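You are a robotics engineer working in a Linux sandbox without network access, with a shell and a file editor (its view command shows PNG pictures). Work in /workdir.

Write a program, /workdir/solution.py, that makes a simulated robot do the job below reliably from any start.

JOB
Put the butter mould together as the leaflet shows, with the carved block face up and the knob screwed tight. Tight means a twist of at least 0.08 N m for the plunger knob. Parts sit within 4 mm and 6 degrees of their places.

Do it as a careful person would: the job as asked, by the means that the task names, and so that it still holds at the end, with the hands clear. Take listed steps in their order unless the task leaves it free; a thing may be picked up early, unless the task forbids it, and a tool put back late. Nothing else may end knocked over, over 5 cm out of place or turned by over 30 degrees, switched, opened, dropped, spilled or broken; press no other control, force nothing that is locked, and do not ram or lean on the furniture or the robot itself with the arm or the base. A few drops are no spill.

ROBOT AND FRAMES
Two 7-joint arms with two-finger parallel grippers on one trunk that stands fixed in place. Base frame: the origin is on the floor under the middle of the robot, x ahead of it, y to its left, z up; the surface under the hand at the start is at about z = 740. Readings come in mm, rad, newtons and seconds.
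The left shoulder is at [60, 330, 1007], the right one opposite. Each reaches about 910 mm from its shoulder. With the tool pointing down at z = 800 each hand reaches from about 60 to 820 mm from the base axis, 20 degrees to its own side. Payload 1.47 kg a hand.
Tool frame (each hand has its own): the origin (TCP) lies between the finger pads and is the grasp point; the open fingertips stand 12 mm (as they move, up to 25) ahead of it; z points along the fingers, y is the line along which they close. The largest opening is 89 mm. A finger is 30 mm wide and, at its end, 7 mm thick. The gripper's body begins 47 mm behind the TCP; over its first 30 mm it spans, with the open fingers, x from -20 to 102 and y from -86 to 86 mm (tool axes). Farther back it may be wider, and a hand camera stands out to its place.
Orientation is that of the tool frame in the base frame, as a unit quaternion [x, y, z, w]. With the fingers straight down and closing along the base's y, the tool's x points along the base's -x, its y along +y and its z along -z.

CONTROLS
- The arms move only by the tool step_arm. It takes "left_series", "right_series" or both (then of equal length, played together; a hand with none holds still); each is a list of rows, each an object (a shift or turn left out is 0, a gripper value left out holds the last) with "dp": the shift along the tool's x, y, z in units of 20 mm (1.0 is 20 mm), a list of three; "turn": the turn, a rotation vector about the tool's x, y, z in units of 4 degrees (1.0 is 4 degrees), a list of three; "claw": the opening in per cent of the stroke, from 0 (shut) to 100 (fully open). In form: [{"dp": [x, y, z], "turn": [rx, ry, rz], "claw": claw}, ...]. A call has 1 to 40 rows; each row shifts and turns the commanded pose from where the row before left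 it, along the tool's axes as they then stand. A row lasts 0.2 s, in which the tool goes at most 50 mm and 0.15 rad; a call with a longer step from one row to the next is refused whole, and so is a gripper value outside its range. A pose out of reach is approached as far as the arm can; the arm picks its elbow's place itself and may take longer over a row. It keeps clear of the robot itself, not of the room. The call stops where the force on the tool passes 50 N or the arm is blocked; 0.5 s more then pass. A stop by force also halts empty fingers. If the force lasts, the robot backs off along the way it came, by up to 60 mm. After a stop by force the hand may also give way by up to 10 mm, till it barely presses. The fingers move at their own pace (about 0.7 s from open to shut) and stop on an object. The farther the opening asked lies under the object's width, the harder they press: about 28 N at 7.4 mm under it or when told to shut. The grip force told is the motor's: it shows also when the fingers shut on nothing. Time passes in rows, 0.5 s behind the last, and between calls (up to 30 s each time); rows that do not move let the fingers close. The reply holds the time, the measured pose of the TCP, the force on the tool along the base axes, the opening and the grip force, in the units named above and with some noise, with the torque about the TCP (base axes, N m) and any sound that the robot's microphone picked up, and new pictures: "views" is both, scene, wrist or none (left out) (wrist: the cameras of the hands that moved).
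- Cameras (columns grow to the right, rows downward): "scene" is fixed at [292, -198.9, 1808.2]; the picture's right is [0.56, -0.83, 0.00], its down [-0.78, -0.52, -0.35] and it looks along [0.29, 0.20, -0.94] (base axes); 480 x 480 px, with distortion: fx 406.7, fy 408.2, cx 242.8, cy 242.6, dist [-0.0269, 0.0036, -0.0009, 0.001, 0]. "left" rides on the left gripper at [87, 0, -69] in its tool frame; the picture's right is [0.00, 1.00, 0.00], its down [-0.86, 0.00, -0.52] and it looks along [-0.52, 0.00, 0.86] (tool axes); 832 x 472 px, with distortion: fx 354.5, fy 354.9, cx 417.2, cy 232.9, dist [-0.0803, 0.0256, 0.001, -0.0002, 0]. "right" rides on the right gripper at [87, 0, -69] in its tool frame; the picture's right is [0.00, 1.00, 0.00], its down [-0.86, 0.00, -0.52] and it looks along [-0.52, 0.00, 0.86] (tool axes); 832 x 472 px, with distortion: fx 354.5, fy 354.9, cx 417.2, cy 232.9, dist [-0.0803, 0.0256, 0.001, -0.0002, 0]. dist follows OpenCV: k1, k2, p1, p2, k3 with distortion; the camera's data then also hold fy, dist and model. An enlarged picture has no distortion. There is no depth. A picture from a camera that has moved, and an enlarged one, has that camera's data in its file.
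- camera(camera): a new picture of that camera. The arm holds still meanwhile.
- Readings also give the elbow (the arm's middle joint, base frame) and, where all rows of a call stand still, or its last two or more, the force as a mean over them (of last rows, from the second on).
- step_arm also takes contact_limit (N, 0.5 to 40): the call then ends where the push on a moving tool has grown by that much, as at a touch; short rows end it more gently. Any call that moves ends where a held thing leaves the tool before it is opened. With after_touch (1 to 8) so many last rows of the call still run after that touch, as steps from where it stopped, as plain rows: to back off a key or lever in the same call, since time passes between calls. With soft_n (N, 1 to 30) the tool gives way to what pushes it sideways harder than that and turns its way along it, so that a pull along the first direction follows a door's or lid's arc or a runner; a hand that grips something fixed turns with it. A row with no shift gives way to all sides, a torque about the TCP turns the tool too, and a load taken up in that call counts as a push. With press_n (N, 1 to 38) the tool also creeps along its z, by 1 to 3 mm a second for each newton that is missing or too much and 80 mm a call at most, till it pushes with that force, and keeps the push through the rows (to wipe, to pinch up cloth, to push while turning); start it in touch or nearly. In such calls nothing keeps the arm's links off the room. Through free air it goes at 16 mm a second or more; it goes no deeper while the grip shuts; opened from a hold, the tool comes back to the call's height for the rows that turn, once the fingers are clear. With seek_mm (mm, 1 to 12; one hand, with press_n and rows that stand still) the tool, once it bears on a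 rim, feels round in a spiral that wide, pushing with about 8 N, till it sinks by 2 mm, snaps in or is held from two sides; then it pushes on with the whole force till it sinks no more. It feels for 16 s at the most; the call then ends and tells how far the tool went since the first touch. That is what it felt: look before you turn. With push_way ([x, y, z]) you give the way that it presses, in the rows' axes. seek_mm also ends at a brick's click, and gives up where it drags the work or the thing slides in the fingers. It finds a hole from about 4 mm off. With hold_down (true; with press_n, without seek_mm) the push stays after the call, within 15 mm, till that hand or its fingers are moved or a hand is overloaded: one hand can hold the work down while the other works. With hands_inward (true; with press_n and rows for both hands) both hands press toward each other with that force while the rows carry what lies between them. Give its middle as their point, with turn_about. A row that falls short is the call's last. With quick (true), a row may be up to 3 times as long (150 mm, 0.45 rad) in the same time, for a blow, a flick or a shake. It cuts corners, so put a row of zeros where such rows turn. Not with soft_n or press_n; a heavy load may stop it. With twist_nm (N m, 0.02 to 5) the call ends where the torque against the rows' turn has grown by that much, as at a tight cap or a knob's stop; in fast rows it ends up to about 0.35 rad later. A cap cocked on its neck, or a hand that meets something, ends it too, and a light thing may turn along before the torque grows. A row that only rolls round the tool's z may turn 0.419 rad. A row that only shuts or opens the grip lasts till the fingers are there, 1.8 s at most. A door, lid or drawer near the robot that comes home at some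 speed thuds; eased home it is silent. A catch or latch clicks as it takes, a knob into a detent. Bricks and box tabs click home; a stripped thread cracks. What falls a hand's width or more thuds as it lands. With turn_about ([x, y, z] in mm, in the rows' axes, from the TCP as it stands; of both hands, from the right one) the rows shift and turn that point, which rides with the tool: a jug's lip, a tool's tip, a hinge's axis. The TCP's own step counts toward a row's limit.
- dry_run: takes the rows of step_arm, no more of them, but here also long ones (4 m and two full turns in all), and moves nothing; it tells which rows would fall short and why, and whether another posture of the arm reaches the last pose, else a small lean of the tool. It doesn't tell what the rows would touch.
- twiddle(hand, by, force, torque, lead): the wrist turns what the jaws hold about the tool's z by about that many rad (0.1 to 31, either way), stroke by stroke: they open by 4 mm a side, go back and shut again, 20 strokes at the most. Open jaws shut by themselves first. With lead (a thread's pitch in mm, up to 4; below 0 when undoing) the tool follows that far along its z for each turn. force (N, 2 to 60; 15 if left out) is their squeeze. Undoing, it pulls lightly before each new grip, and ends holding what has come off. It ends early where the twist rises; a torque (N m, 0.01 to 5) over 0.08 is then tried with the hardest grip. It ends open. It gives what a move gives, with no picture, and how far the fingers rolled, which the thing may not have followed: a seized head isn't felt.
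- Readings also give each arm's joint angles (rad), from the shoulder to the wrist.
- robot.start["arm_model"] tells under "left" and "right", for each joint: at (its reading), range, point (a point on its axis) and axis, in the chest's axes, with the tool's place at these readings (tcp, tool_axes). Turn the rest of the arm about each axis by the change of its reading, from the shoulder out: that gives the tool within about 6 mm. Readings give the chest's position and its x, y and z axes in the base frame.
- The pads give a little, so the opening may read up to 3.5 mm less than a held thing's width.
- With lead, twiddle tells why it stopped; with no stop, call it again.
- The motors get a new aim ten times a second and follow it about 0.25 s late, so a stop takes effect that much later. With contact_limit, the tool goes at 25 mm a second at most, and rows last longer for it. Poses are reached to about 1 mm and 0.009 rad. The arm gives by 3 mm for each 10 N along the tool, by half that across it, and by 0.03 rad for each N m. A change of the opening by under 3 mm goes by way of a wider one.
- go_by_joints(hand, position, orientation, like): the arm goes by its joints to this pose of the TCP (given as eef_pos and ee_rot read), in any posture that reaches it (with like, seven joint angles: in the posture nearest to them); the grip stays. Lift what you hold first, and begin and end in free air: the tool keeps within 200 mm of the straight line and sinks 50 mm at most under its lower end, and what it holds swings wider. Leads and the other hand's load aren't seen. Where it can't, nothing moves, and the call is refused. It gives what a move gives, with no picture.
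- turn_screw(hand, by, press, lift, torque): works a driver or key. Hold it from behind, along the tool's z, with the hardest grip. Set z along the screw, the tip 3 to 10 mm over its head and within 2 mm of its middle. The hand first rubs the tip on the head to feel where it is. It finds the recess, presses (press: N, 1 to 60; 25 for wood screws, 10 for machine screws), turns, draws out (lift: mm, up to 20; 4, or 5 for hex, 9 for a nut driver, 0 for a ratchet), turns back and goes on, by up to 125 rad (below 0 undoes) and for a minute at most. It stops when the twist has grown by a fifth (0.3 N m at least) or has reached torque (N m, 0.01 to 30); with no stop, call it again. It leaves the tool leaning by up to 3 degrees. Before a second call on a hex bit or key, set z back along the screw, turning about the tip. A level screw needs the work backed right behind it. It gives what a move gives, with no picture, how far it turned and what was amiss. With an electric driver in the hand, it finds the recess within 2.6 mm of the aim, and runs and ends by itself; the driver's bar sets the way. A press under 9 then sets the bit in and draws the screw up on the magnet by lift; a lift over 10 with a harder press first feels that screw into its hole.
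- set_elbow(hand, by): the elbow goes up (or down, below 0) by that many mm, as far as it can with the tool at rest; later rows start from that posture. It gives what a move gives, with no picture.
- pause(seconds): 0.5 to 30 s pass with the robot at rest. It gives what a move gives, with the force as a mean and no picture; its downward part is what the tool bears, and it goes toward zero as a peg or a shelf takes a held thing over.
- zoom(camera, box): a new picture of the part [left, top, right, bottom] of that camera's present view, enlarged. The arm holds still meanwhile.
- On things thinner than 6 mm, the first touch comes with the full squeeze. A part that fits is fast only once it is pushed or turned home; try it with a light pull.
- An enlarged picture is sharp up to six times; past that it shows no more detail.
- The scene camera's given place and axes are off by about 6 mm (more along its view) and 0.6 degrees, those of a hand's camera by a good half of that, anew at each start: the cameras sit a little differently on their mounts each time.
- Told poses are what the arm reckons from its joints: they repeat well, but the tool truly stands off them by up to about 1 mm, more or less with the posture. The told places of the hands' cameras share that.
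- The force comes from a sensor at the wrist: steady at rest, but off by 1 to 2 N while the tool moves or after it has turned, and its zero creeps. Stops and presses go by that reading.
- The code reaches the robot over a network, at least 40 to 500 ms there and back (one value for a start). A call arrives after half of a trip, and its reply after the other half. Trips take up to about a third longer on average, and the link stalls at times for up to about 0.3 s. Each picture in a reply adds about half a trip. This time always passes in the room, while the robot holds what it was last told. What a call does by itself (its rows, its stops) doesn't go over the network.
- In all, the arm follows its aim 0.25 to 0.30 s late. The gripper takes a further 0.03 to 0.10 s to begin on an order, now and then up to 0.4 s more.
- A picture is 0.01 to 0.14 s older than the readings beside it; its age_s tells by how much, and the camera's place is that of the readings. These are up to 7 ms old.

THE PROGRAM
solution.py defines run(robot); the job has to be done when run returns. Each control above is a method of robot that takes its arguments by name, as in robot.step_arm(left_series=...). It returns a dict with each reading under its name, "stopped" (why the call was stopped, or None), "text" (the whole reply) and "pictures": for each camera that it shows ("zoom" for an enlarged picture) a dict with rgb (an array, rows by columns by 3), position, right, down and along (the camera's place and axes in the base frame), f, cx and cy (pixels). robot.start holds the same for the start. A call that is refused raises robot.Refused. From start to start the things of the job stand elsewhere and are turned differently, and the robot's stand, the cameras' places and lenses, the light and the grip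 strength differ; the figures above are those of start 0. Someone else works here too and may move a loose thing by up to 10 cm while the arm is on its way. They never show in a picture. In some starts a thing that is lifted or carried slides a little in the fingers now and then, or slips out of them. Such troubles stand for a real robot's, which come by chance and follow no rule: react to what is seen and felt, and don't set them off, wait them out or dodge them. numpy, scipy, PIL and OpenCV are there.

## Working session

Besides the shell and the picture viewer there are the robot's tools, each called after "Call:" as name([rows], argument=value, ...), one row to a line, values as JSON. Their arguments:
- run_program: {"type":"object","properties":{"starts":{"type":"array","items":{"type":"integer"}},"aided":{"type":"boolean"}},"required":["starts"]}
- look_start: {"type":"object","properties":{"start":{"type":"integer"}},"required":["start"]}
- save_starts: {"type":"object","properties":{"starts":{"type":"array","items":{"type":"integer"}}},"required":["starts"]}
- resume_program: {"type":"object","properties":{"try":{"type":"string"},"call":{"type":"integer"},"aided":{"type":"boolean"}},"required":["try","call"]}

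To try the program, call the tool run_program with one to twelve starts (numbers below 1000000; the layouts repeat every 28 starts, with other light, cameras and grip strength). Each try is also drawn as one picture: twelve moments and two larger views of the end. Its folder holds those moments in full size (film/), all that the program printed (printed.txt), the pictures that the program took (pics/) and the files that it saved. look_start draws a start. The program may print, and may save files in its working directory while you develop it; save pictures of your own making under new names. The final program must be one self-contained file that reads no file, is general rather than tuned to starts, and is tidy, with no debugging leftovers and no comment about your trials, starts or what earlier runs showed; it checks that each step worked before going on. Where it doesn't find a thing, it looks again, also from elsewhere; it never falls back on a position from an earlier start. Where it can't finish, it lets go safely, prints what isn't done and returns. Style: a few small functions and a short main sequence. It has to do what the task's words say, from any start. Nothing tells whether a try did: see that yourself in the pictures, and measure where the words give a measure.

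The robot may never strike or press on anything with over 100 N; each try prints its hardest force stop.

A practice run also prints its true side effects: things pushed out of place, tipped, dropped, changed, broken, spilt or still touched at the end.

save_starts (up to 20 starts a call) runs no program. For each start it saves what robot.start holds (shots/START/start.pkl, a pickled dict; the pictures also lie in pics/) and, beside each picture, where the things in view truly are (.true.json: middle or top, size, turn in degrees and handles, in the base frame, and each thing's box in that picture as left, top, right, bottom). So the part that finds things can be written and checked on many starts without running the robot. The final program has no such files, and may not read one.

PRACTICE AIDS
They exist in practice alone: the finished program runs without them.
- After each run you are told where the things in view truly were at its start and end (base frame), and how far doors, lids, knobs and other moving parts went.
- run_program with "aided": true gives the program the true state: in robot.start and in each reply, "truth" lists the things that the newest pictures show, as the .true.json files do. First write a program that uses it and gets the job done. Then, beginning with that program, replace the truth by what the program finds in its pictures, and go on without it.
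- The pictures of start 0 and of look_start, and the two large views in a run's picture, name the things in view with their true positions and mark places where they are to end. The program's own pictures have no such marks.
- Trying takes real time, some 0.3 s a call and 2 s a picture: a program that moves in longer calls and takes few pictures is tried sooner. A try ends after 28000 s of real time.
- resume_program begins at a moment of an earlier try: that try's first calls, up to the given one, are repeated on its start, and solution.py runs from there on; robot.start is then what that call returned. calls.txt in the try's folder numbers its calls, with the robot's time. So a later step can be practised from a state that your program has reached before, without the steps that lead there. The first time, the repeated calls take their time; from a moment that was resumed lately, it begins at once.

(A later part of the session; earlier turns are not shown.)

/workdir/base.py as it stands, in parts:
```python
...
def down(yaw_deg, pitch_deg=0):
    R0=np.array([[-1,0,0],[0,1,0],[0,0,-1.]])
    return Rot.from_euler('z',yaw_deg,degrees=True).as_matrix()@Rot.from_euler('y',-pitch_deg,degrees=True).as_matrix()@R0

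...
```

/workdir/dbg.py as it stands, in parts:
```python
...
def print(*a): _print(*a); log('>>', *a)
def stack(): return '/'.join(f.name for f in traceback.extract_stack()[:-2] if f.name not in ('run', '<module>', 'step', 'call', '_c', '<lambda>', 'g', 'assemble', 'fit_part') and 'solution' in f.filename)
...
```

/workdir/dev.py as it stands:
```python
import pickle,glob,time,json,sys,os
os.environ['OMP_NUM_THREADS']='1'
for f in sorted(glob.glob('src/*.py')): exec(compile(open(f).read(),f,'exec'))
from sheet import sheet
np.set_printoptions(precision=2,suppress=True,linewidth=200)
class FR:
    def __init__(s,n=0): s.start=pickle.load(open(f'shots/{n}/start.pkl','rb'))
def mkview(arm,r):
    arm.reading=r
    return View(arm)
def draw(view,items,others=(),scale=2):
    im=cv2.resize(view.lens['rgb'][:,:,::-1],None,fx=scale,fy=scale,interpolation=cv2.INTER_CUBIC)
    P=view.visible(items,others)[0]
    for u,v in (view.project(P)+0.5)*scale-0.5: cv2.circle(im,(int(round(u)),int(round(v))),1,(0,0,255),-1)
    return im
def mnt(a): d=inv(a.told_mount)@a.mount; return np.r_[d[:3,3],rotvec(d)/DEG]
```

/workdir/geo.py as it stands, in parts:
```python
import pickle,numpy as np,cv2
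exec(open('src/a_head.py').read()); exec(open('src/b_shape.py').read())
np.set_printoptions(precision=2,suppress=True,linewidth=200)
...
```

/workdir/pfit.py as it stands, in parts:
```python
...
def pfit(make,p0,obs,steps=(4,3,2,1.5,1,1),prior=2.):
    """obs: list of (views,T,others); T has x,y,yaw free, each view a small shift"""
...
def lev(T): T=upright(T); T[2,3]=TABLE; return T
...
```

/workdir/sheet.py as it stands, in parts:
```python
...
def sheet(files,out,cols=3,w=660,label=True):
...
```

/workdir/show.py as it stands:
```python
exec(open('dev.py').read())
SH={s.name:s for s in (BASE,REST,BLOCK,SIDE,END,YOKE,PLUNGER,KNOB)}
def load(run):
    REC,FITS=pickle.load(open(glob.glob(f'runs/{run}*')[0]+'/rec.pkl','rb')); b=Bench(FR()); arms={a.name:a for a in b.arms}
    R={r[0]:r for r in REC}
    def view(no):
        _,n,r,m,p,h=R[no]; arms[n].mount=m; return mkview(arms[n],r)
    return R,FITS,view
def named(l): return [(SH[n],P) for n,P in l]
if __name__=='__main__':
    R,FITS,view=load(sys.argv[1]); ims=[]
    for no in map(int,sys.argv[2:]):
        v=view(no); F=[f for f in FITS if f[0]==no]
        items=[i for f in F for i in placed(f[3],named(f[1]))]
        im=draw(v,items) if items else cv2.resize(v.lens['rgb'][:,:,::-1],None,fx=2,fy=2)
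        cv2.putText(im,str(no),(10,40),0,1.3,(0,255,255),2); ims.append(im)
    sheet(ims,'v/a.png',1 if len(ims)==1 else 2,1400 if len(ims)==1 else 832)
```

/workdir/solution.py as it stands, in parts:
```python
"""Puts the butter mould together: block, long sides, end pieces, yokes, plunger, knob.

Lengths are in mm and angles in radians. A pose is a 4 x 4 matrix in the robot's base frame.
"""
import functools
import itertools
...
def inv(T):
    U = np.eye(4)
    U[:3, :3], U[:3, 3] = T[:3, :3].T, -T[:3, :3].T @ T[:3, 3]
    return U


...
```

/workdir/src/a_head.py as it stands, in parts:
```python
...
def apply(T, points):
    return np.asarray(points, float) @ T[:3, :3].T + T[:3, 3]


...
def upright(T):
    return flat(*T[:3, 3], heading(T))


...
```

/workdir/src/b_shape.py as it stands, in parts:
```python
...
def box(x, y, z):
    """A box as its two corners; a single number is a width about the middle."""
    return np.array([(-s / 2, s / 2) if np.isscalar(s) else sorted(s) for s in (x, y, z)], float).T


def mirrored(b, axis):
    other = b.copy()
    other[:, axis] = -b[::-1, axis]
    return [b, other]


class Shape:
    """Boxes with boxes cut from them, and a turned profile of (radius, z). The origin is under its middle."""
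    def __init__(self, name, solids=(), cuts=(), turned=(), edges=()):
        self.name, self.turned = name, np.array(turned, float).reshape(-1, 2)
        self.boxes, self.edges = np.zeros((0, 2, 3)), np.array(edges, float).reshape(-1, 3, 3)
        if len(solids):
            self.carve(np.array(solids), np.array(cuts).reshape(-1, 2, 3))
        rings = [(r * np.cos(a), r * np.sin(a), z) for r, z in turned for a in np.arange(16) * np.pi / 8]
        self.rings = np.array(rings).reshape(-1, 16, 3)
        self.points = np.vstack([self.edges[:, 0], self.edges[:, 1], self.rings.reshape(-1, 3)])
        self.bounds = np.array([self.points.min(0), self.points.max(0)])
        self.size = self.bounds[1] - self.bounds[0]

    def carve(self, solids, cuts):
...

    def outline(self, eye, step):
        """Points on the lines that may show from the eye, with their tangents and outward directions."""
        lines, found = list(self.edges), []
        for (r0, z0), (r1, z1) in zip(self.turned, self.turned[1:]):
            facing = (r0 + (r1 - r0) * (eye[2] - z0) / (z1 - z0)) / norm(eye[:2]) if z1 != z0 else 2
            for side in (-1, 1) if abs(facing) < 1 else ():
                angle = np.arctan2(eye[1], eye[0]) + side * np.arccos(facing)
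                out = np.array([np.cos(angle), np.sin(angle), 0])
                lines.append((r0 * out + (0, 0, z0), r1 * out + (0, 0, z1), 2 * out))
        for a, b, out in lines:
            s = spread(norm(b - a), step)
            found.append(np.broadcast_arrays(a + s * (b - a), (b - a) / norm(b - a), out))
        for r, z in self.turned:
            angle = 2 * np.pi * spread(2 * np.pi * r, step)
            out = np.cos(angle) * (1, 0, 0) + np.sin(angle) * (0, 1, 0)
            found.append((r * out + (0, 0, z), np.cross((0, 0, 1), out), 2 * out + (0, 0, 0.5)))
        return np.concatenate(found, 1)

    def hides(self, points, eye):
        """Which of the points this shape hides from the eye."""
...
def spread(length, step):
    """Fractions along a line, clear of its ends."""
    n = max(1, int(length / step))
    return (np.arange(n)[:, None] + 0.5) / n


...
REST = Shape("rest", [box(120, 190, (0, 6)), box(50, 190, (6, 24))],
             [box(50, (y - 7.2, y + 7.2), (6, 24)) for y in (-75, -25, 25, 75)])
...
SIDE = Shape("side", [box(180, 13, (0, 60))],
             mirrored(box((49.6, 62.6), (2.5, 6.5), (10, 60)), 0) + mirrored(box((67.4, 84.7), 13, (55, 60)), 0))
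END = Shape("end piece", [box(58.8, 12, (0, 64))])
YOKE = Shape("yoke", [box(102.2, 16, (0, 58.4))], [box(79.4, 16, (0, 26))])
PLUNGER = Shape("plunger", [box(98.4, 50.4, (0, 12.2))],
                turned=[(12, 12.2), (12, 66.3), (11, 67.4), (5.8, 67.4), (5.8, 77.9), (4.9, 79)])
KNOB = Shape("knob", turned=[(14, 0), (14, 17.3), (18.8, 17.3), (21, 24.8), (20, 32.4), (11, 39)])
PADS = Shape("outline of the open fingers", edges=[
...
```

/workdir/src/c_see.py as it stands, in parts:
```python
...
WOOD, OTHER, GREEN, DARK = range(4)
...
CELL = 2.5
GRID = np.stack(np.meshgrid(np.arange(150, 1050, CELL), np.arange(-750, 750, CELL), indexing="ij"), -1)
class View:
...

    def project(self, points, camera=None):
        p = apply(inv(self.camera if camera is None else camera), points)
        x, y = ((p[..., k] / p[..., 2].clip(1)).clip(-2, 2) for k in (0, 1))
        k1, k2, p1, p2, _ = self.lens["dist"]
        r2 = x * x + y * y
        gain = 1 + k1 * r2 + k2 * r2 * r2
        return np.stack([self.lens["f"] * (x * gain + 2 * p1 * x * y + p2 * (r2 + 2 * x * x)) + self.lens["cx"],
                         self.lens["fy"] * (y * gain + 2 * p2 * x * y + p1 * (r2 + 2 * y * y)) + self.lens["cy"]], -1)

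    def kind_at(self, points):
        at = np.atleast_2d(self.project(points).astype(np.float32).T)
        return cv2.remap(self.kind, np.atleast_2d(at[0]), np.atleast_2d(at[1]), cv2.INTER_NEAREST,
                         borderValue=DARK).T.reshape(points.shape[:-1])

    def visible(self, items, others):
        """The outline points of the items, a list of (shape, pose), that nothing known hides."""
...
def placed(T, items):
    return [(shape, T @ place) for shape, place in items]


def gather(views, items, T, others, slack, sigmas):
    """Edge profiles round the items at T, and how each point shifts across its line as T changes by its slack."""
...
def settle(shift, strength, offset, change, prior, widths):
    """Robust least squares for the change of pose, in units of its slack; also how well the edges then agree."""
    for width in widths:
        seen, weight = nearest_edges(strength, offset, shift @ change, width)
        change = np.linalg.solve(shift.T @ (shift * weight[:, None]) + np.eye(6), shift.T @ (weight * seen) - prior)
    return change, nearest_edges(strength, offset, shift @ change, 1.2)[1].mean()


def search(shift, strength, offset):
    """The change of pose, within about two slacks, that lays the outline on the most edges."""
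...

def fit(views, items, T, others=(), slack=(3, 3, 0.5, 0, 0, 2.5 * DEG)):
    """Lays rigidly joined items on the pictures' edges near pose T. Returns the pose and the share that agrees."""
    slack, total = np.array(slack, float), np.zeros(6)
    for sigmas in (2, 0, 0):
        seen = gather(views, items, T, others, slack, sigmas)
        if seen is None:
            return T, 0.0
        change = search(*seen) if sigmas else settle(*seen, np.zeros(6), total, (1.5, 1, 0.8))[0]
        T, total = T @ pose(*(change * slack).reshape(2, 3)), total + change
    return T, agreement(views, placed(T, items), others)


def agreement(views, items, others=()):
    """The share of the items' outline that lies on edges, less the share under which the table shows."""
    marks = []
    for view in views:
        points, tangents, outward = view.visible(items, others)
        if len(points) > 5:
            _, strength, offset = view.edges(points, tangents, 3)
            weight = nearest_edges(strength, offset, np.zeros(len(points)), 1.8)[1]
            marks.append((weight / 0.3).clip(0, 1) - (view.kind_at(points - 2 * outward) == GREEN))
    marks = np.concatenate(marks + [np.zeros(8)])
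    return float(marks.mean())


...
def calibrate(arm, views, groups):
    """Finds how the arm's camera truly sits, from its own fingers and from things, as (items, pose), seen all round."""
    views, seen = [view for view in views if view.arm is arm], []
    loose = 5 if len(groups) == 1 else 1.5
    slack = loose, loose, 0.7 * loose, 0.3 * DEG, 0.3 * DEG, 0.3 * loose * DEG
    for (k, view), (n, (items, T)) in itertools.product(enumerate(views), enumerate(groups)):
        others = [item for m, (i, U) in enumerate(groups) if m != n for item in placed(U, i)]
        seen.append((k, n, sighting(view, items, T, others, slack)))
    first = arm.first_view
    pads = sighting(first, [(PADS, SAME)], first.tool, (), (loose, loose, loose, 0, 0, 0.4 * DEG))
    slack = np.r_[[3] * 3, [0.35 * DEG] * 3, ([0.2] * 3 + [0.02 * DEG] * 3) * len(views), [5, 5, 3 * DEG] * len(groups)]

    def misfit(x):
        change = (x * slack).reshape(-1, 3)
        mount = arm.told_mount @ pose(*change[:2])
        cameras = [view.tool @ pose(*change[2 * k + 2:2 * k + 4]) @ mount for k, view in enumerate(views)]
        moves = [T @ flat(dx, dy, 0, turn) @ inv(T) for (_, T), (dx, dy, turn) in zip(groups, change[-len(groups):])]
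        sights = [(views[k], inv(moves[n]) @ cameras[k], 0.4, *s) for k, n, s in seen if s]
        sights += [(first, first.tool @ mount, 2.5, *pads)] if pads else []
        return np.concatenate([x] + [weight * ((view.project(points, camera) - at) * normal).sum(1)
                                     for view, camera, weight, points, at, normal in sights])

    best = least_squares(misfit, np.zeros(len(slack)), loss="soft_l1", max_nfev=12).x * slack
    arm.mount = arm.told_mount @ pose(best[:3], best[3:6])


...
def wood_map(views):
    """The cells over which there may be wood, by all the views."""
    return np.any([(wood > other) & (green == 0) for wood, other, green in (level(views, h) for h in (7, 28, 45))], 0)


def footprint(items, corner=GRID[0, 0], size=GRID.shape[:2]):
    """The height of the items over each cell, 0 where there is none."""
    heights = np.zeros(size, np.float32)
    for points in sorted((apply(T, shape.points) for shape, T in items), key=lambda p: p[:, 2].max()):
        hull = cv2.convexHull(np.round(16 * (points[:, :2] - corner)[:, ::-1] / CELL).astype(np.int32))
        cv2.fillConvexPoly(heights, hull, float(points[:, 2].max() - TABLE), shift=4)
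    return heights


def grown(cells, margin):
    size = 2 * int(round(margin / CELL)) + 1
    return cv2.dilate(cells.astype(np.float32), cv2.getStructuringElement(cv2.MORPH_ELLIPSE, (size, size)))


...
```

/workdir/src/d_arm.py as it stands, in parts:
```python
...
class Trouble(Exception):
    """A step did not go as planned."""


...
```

View /workdir/v/a.png

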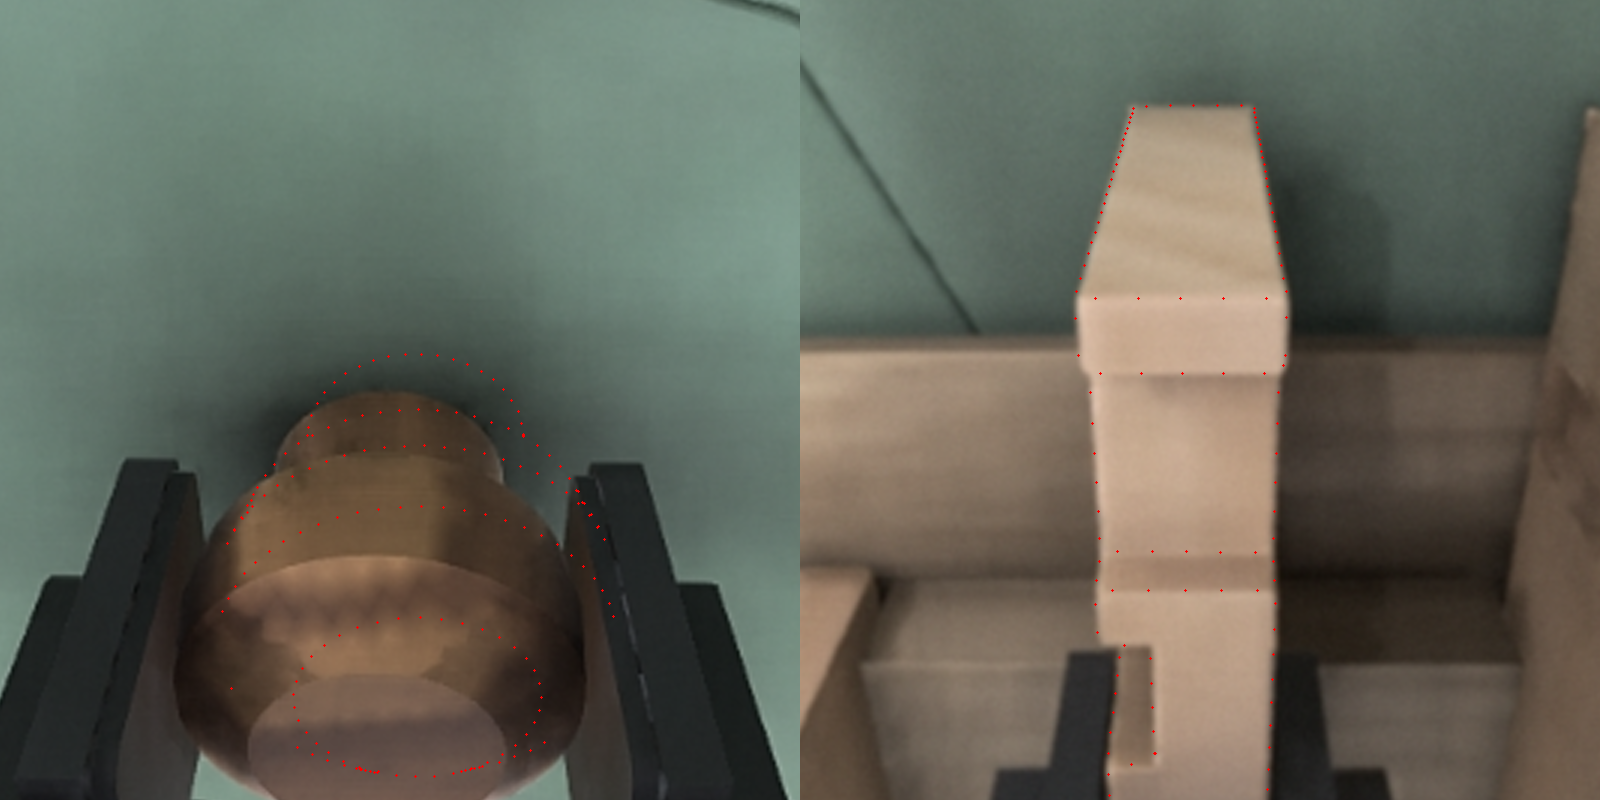

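```bash
cd /workdir && python3 - <<'E'
s=open('show.py').read()
s=s.replace("_,n,r,m,p,h=R[no]; arms[n].mount=m; return mkview(arms[n],r)","_,n,r,m,p,h=R[no]; a=copy.copy(arms[n]); a.mount=[x for x in REC if x[1]==n][-1][3]; return mkview(a,r)").replace("SH={","import copy\nSH={")
open('show.py','w').write(s)
E
cat > t8.py <<'E'
exec(open('pfit.py').read().split("if __name__=='__main__':\n    R6")[0])
R,FITS,view=load('020_start24')
F=lambda n,name:[f for f in FITS if f[0]==n and f[1][0][0]==name][-1]
mk=lambda r0,h0,r1,r2,h2,r3,h3,r4,h4:Shape('k',turned=[(r0,0),(r0,h0),(r1,h0),(r2,h2),(r3,h3),(r4,h4)])
obs=[([view(n)],lev(F(n,'knob')[3]),[]) for n in (176,179)]
obs[0][0].extend(view(n) for n in (14,16,18,20))
S,Ts=pfit(mk,(14,17.3,18.8,21,24.8,20,32.4,11,39),obs,steps=(6,4,3,2,2,1.5,1,1))
ims=[draw(obs[1][0][0],[(S,Ts[1])],scale=3)[650:1350,900:1600]]
def collect(name,zs):
    obs=[]
    for run in ('020_start24','020_start13','020_start10','018'):
        R,FITS,view=load(run)
        for f in FITS:
            if f[1][0][0]==name and R[f[0]][4] is None:
                T=upright(f[3]); T[2,3]=min(zs,key=lambda z:abs(z-T[2,3]))
                obs.append(([view(f[0])],T,named(f[4])))
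    return obs
mk=lambda L,W,z0,H,s0,s1,sd,n0,n1,nd:Shape('s',[box(L,W,(z0,H))],mirrored(box((s0,s1),(W/2-sd,W),(10,H+1)),0)+mirrored(box((n0,n1),W+1,(H-nd,H+1)),0))
obs=collect('side',(746,762)); S,Ts=pfit(mk,(180,13,0.1,60,49.6,62.6,4,67.4,84.7,5),obs)
mk=lambda L,W,z0,H:Shape('e',[box(L,W,(z0,H))])
obs=collect('end piece',(746,770)); S,Ts=pfit(mk,(58.8,12,0.1,64),obs)
ims.append(draw(obs[1][0][0],[(S,Ts[1])],scale=3)[500:1200,900:1600])
mk=lambda L,W,z0,H,g,h:Shape('y',[box(L,W,(z0,H))],[box(g,W+1,(-5,h))])
obs=collect('yoke',(740,793)); S,Ts=pfit(mk,(102.2,16,0.1,58,79.4,24.5),obs)
v=view(16); T=obs[0][1]; u,w=(v.project(apply(T,(0,0,30)))*6).astype(int)
ims.append(draw(v,[(S,T)],scale=6)[max(w-350,0):w+350,max(u-350,0):u+350])
sheet(ims,'v/a.png',3,600)
E
python3 t8.py
```

```text
[13.94 18.34 19.85 20.19 19.27 19.95 32.47 12.09 38.94]
[180.28  13.18   0.27  59.54  50.05  62.62   3.89  67.77  85.     4.89]
[58.61 12.07  1.17 64.37]
[102.62  16.02  -1.26  57.93  79.4   24.5 ]
```

View /workdir/v/a.png

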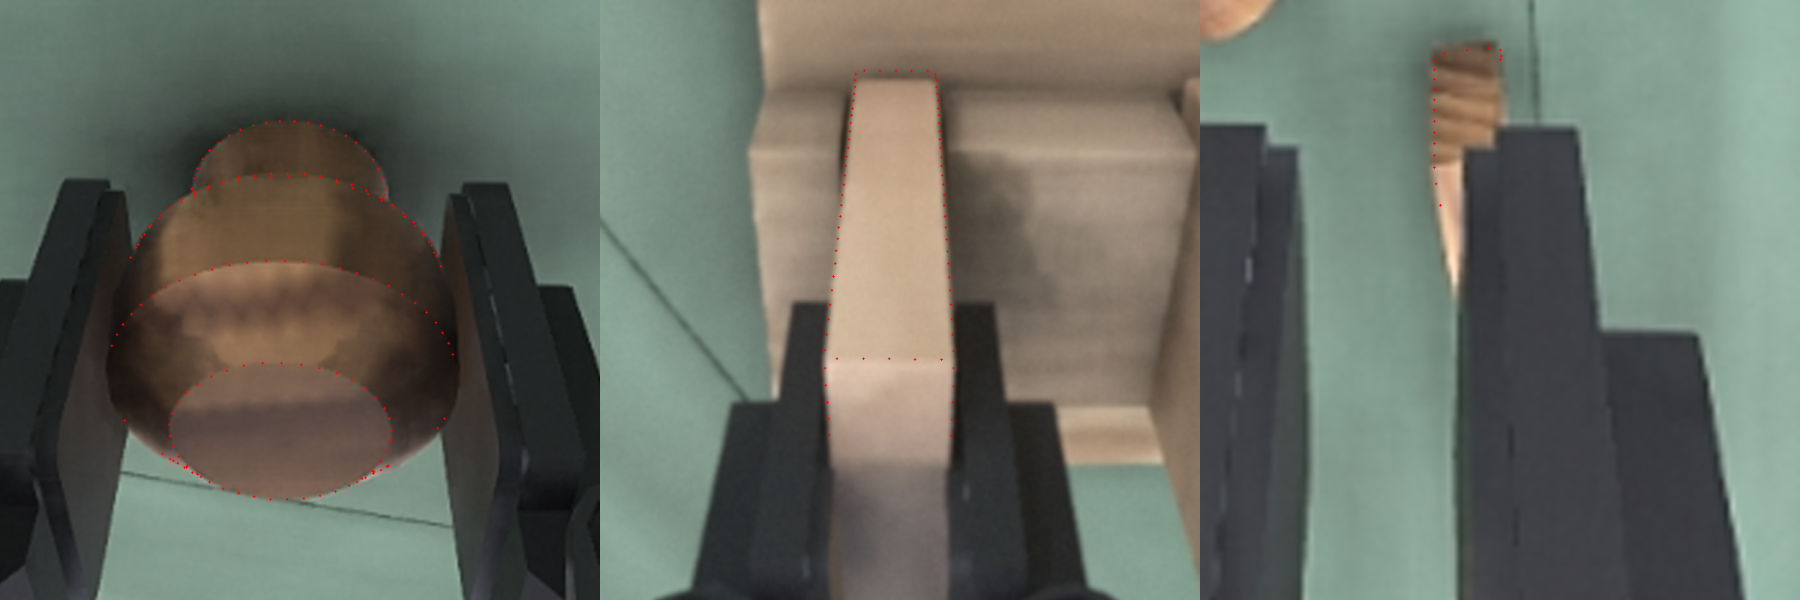

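```bash
cd /workdir && mkdir -p old && cp -r src old/src1 && python3 -c "import numpy,scipy,cv2;print(numpy.__version__,scipy.__version__,cv2.__version__)" && cat > src/a_head.py <<'E'
"""Puts the butter mould together: block, long sides, end pieces, yokes, plunger, knob.

Lengths are in mm and angles in radians. A pose is a 4 x 4 matrix in the robot's base frame; most helpers
also take a stack of poses. Parts are found by laying their outlines on the edges in the hands' pictures.
"""
import collections
import functools
import itertools

import cv2
import numpy as np
from numpy.linalg import inv
from scipy.ndimage import binary_erosion, grey_closing
from scipy.optimize import least_squares
from scipy.spatial.transform import Rotation

TABLE = 740.0
DEG = np.pi / 180
SAME = np.eye(4)


class Trouble(Exception):
    """A step did not go as planned."""


def vector(*coordinates):
    return np.stack(np.broadcast_arrays(*coordinates), -1).astype(float)


def pose(xyz=(0, 0, 0), rotvec=(0, 0, 0)):
    xyz, rotvec = np.broadcast_arrays(xyz, rotvec)
    T = np.zeros(xyz.shape[:-1] + (4, 4)) + SAME
    T[..., :3, :3], T[..., :3, 3] = Rotation.from_rotvec(rotvec.astype(float)).as_matrix(), xyz
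    return T


def flat(x, y, z, yaw=0.0):
    return pose(vector(x, y, z), vector(0, 0, yaw))


def apply(T, points):
    return np.asarray(points) @ T[..., :3, :3].swapaxes(-1, -2) + (T[:3, 3] if T.ndim == 2 else T[:, None, :3, 3])


def rotvec(T):
    return Rotation.from_matrix(T[..., :3, :3]).as_rotvec()


def heading(T):
    return np.arctan2(T[..., 1, 0], T[..., 0, 0])


def lean(T):
    """The angle between the pose's z and the vertical, up or down."""
    return np.arccos(abs(T[..., 2, 2]).clip(max=1))


def upright(T):
    return flat(*T[:3, 3], heading(T))


def lifted(T, height):
    return flat(0, 0, height) @ T


def about(point, T):
    """The motion T, made about this point."""
    return pose(point) @ T @ pose(np.negative(point))


def norm(v):
    return np.linalg.norm(v, axis=-1)


E
python3 - <<'E'
s=open('src/b_shape.py').read()
s=s.replace('''        self.points = np.vstack([self.edges[:, 0], self.edges[:, 1], self.rings.reshape(-1, 3)])
        self.bounds = np.array([self.points.min(0), self.points.max(0)])
        self.size = self.bounds[1] - self.bounds[0]
''','''        self.points = np.vstack([self.edges[:, 0], self.edges[:, 1], np.reshape(rings, (-1, 3))])
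        self.bounds = np.array([self.points.min(0), self.points.max(0)])
        self.middle = self.bounds.mean(0)
''').replace("        self.rings = np.array(rings).reshape(-1, 16, 3)\n","")
s=s.replace('''    def outline(self, eye, step):''','''    def contains(self, points):
        inside = np.zeros(points.shape[:-1], bool)
        for low, high in self.boxes:
            inside |= ((points >= low) & (points <= high)).all(-1)
        if len(self.turned):
            inside |= norm(points[..., :2]) <= np.interp(points[..., 2], *self.turned.T[::-1], left=-1, right=-1)
        return inside

    @functools.cached_property
    def skin(self):
        """Points all over the surface, close together."""
        grid = vector(*np.ix_(*[np.linspace(low, high, int((high - low) / 1.7) + 2) for low, high in self.bounds.T]))
        inside = self.contains(grid)
        return grid[inside & ~binary_erosion(inside)]

    @functools.cached_property
    def sample(self):
        """The corners and a few points between them."""
        return np.vstack([np.unique(self.points, axis=0), np.random.default_rng(0).permutation(self.skin)[:150]])

    def outline(self, eye, step):''')
s=s.replace("mirrored(box((49.6, 62.6), (2.5, 6.5), (10, 60)), 0) + mirrored(box((67.4, 84.7), 13, (55, 60)), 0))","mirrored(box((49.8, 62.6), (2.6, 6.5), (8, 60)), 0) + mirrored(box((67.6, 84.8), 13, (55, 60)), 0))")
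s=s.replace('[box(102.2, 16, (0, 58.4))], [box(79.4, 16, (0, 26))]','[box(102.6, 16, (0, 58))], [box(79.4, 16, (0, 24))]')
s=s.replace('[(14, 0), (14, 17.3), (18.8, 17.3), (21, 24.8), (20, 32.4), (11, 39)]','[(14, 0), (14, 18.4), (19.8, 18.4), (21, 25.5), (20, 32.5), (12, 39)]')
open('src/b_shape.py','w').write(s)

s=open('src/c_see.py').read()
s=s.replace('''def fit(views, items, T, others=(), slack=(3, 3, 0.5, 0, 0, 2.5 * DEG)):
    """Lays rigidly joined items on the pictures' edges near pose T. Returns the pose and the share that agrees."""
    slack, total = np.array(slack, float), np.zeros(6)
    for sigmas in (2, 0, 0):
        seen = gather(views, items, T, others, slack, sigmas)
        if seen is None:
            return T, 0.0
        change = search(*seen) if sigmas else settle(*seen, np.zeros(6), total, (1.5, 1, 0.8))[0]
        T, total = T @ pose(*(change * slack).reshape(2, 3)), total + change
    return T, agreement(views, placed(T, items), others)


def agreement(views, items, others=()):
    """The share of the items' outline that lies on edges, less the share under which the table shows."""
    marks = []
''','''def fit(views, items, T, others, slack, frame=None):
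    """Lays rigidly joined items on the pictures' edges near pose T. Returns the pose and the share that agrees.

    The slack tells how far T may be off along and about the frame's axes (mm and degrees), by default level ones.
    """
    frame = upright(T) if frame is None else frame
    lie, slack, total = inv(frame) @ T, np.multiply(slack, [1] * 3 + [DEG] * 3), np.zeros(6)
    for sigmas in (2, 0, 0):
        seen = gather(views, placed(lie, items), frame, others, slack, sigmas)
        if seen is None:
            return T, 0.0
        change = search(*seen) if sigmas else settle(*seen, np.zeros(6), total, (1.5, 1, 0.8))[0]
        frame, total = frame @ pose(*(change * slack).reshape(2, 3)), total + change
    return frame @ lie, agreement(views, placed(frame @ lie, items), others).mean()


def agreement(views, items, others):
    """A mark for each point of the items' outline: 1 on an edge, 0 off it, 1 less where the table shows through."""
    marks = [np.zeros(8)]
''').replace('''    marks = np.concatenate(marks + [np.zeros(8)])
    return float(marks.mean())''','''    return np.concatenate(marks)''')
s=s.replace("slack = loose, loose, 0.7 * loose, 0.3 * DEG, 0.3 * DEG, 0.3 * loose * DEG","slack = loose, loose, 0.7 * loose, 0.3, 0.3, 0.3 * loose").replace("(loose, loose, loose, 0, 0, 0.4 * DEG))","(loose, loose, loose, 0, 0, 0.4))")
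a=s.index("def footprint("); b=s.index("def grown(")
s=s[:a]+'''def cells(points, corner=GRID[0, 0], size=GRID.shape[:2]):
    return tuple(((points[..., k] - corner[k]) / CELL + 0.5).astype(int).clip(0, size[k] - 1) for k in (0, 1))


def footprint(items, corner=GRID[0, 0], size=GRID.shape[:2]):
    """The height of the items over each cell, 0 where there is none."""
    heights = np.zeros(size)
    for shape, T in items:
        points = apply(T, shape.skin)
        np.maximum.at(heights, cells(points, corner, size), points[:, 2] - TABLE)
    return heights


'''+s[b:]
a=s.index("def grown(")
s=s[:a]+'''def grown(grid, margin):
    size = 2 * round(margin / CELL) + 1
    return cv2.dilate(grid.astype(np.float32), cv2.getStructuringElement(cv2.MORPH_ELLIPSE, (size, size)))


def distance_to(grid):
    return CELL * cv2.distanceTransform(np.uint8(grid == 0), cv2.DIST_L2, 5)


def guesses(wood, items, turn, count=4):
    """Poses at which the upright items best fill a patch of wood with no wood round it."""
    radius = max(norm(apply(T, shape.points)[:, :2]).max() for shape, T in items) + 16
    half, scores = int(radius / CELL), []
    yaws = np.arange(0, turn, min(7 / radius, 12 * DEG)) if turn else [0]
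    for yaw in yaws:
        inside = footprint(placed(flat(0, 0, TABLE, yaw), items), (-half * CELL,) * 2, (2 * half + 1,) * 2) > 0
        ring = grown(inside, 12) - grown(inside, 3)
        scores.append(cv2.filter2D(wood, -1, np.float32(inside / inside.sum() - ring / ring.sum())))
    best, found = np.max(scores, 0), []
    while len(found) < count and best.max() > 0.45:
        i, j = np.unravel_index(best.argmax(), best.shape)
        found.append(flat(*GRID[i, j], TABLE, yaws[np.argmax([s[i, j] for s in scores])]))
        best[norm(GRID - GRID[i, j]) < 0.6 * radius] = 0
    return found


def detect(views, wood, items, others):
    """The upright pose on the table at which the items best agree with the views, and the share that agrees."""
    free = np.float32(wood & (grown(footprint(others), 3) == 0))
    turn = {REST: 2 * np.pi, KNOB: 0}.get(items[0][0], np.pi)
    fits = [fit(views, items, T, others, (4, 4, 0, 0, 0, 4 * bool(turn))) for T in guesses(free, items, turn)]
    return max(fits, key=lambda f: f[1], default=(SAME, 0))


'''
open('src/c_see.py','w').write(s)
E
cat > src/c_tumbled.py <<'E'
# ---------------------------------------------------------------- finding a part that lies anyhow

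TURNS = pose(rotvec=Rotation.create_group("O").as_rotvec())


@functools.lru_cache
def sketches(shape):
    """For 12 x 24 directions of view: some points of the shape's outline, their tangents, and its length."""
    lines, lengths = [], []
    for up, around in (np.array(list(np.ndindex(12, 24))) + 0.5) * 15 * DEG:
        eye = shape.middle + 250 * vector(np.sin(up) * np.cos(around), np.sin(up) * np.sin(around), np.cos(up))
        line = shape.outline(eye, 3)
        line = line[:2, ~shape.hides(line[0] + 0.1 * line[2], eye)]
        lines.append(line[:, (spread(40, 1)[:, 0] * line.shape[1]).astype(int)].reshape(-1, 3))
        lengths.append(line.shape[1])
    return np.float32(lines), np.array(lengths)


def stray_edges(view, others):
    """For each of eight directions, how far each pixel is from an edge of wood that nothing known explains."""
    tone = cv2.GaussianBlur(view.tone, (0, 0), 0.8)
    dx, dy = (cv2.Sobel(tone, -1, k, 1 - k) for k in (1, 0))
    direction = np.arctan2(2 * (dx * dy).sum(2), (dx * dx - dy * dy).sum(2)) / 2 + np.pi / 2
    edges = cv2.Canny(np.int16(100 * dx), np.int16(100 * dy), 80, 140, L2gradient=True)
    edges *= cv2.dilate(np.uint8(view.kind == WOOD), np.ones((5, 5)))
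    points, tangents, _ = view.visible(others, [])
    cv2.polylines(edges, np.int32(view.project(np.stack([points - 2.5 * tangents, points + 2.5 * tangents], 1)) + 0.5),
                  False, 0, 3)
    return np.array([cv2.distanceTransform(np.uint8((edges == 0) | (abs(np.sin(direction - way)) > 0.33)), cv2.DIST_L2, 3)
                     for way in spread(8, 1) * np.pi])


def reward_maps(view, distances, blur):
    """What an outline's point earns at each pixel, by its direction."""
    green = cv2.distanceTransform(np.uint8(view.kind == GREEN), cv2.DIST_L2, 3)
    rewards = 1 / (1 + (distances / blur) ** 2) - 0.15 - (green / blur - 0.5).clip(0, 1) * 0.5
    return np.pad(rewards[:, 1:-1, 1:-1], ((0, 0), (1, 1), (1, 1)))


def score(views, rewards, shape, poses):
    """How well the shape's outline at each of many poses lies on the stray edges."""
    lines, lengths = sketches(shape)
    total = np.zeros(len(poses))
    for view, reward in zip(views, rewards):
        T = np.float32(inv(view.camera) @ poses)
        eye = -(T[:, None, :3, 3] @ T[:, :3, :3])[:, 0] - shape.middle
        up, around = np.arccos(eye[:, 2] / (norm(eye) + 0.01)), np.arctan2(eye[:, 1], eye[:, 0])
        nearest = (up // (15 * DEG) * 24 + around // (15 * DEG) % 24).astype(int)
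        points, tangents = np.split(T[:, :3, :3] @ lines[nearest].swapaxes(1, 2), 2, 2)
        points = points + T[:, :3, 3:]
        along = tangents[:, :2] * points[:, 2:] - points[:, :2] * tangents[:, 2:]
        way = (np.arctan2(along[:, 1], along[:, 0]) * (8 / np.pi) + 8).astype(int) % 8
        u, v = (np.int32(at + 0.5).clip(0, size - 1) for at, size in zip(view.pixel(*points.swapaxes(0, 1)), reward.shape[::-1]))
        total += reward[way, v, u].mean(1) * lengths[nearest]
    return total


def dropped(shape, spots, heights, random):
    """Poses of the shape over these spots, turned at random, and resting on the table or on what stands there."""
    n = len(spots)
    squared = flat(0, 0, 0, random.uniform(0, 2 * np.pi, n)) @ TURNS[random.integers(24, size=n)]
    poses = pose(vector(*spots.T, 0), random.normal(size=(n, 3)) * random.choice([0, 0.2, 0.7], (n, 1))) @ squared
    poses = poses @ pose(-shape.middle)
    points = apply(np.float32(poses), np.float32(shape.sample[::4]))
    on_table = -apply(poses, np.unique(shape.points, axis=0))[..., 2].min(1)
    on_things = np.maximum(on_table, (heights[cells(points)] - points[..., 2]).max(1))
    return lifted(poses, TABLE + on_table + (on_things - on_table) * random.uniform(-0.3, 2, n).clip(0, 1))


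def climb(views, strays, shape, poses, random):
    """Improves the best of the poses by small random changes, against ever sharper edges."""
    for blur, keep in ((9, 400), (6, 200), (4, 80), (2.5, 40)):
        rewards = [reward_maps(view, stray, blur) for view, stray in zip(views, strays)]
        scores = np.concatenate([score(views, rewards, shape, some) for some in np.array_split(poses, 1 + len(poses) // 3000)])
        poses = poses[np.argsort(-scores)[:keep]]
        for _ in range(8):
            steps = random.normal(size=(keep * 16, 6)) * random.uniform(0, blur / 2, (keep * 16, 1))
            steps[::16] = 0
            tries = poses.repeat(16, 0) @ about(shape.middle, pose(steps[:, :3], steps[:, 3:] / 30))
            poses = tries[16 * np.arange(keep) + score(views, rewards, shape, tries).reshape(keep, 16).argmax(1)]
    return poses[np.argsort(-score(views, rewards, shape, poses))]


def find(views, shape, near, others):
    """The pose of a part that has fallen or been moved near this point, and the share that agrees."""
    random, heights = np.random.default_rng(0), footprint(others)
    wood = GRID[wood_map(views) & (heights == 0)]
    spots = np.vstack([near[:2] + random.normal(size=(60000, 2)) * random.choice([20, 50], (60000, 1)),
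                       random.choice(wood, 40000) if len(wood) else wood])
    poses = np.concatenate([dropped(shape, some, heights, random) for some in np.array_split(spots, 20)])
    poses = climb(views, [stray_edges(view, others) for view in views], shape, poses, random)
    size, items = np.ptp(shape.bounds, axis=0), [(shape, SAME)]
    flips = [about(shape.middle, T) for T in TURNS if norm(abs(T[:3, :3] @ size) - size) < 10]

    def refined(T):
        return fit(views, items, T, others, (1.5, 1.5, 1.5, 2, 2, 2), pose(apply(T, shape.middle)))

    def support(T):
        return (agreement(views, placed(T, items), others) - 0.5).sum()

    best = max((refined(T)[0] for T in poses[[0, 1, 3, 8, 20]]), key=support)
    return max((refined(best @ flip) for flip in flips), key=lambda f: support(f[0]))


E
python3 - <<'E'
s=open('/workdir/src/c_see.py').read()
a=s.index("    def project("); b=s.index("    def kind_at(")
s=s[:a]+'''    def pixel(self, x, y, z):
        """Column and row of a point in the camera's frame."""
        x, y = ((side / z.clip(1)).clip(-2, 2) for side in (x, y))
        k1, k2, p1, p2, _ = self.lens["dist"]
        r2 = x * x + y * y
        gain = 1 + (k1 + k2 * r2) * r2 + 2 * p1 * y + 2 * p2 * x
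        return self.lens["f"] * (x * gain + p2 * r2) + self.lens["cx"], self.lens["fy"] * (y * gain + p1 * r2) + self.lens["cy"]

    def project(self, points, camera=None):
        points = apply(inv(self.camera if camera is None else camera), points)
        return np.stack(self.pixel(*np.moveaxis(points, -1, 0)), -1)

'''+s[b:]
open('/workdir/src/c_see.py','w').write(s)
E
python3 - <<'E'
import pickle
s=pickle.load(open('/workdir/shots/4/start.pkl','rb')); m=s['arm_model']['left']
for k in m: print(k,m[k])
print({k:(type(v),v) for k,v in s['pictures']['left'].items() if k!='rgb'})
E
```

```text
2.3.5 1.16.1 4.12.0
at [1.45107, -0.70197, -0.81873, 2.1218, -0.49428, 1.54531, -2.3623]
range [[-3.05433, 3.05433], [-2.02458, 2.05949], [-3.05433, 3.05433], [-0.05236, 3.15905], [-3.05433, 3.05433], [-1.65806, 3.10669], [-3.05433, 3.05433]]
point [[60.0, 330.0, 0.0], [60.0, 330.0, 0.0], [37.4, 517.9, 223.7], [78.7, 495.2, 246.9], [349.2, 279.5, 307.0], [349.2, 279.5, 307.0], [403.6, 226.2, 210.1]]
axis [[0.0, 0.0, -1.0], [0.9928, 0.1194, 0.0], [0.0771, -0.6411, -0.7635], [0.6116, 0.6352, -0.4716], [-0.7112, 0.7025, 0.0239], [0.7028, 0.7114, 0.003], [-0.0033, -0.001, 1.0]]
slides [False, False, False, False, False, False, False]
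tcp [404.1, 226.3, 60.3]
tool_axes [[-1.0, 0.0, -0.0033], [0.0, 1.0, 0.001], [0.0033, 0.001, -1.0]]
{'position': (<class 'numpy.ndarray'>, array([ 316.5,  225.1, 1137.5])), 'right': (<class 'numpy.ndarray'>, array([-4.e-04,  1.e+00, -5.e-04])), 'down': (<class 'numpy.ndarray'>, array([8.546e-01, 6.000e-04, 5.192e-01])), 'along': (<class 'numpy.ndarray'>, array([ 5.192e-01, -3.000e-04, -8.546e-01])), 'f': (<class 'float'>, 354.5), 'cx': (<class 'float'>, 417.2), 'cy': (<class 'float'>, 232.9), 'fy': (<class 'float'>, 354.9), 'dist': (<class 'numpy.ndarray'>, array([-0.0803,  0.0256,  0.001 , -0.0002,  0.    ])), 'model': (<class 'str'>, 'radial'), 'age_s': (<class 'float'>, 0.025)}
```

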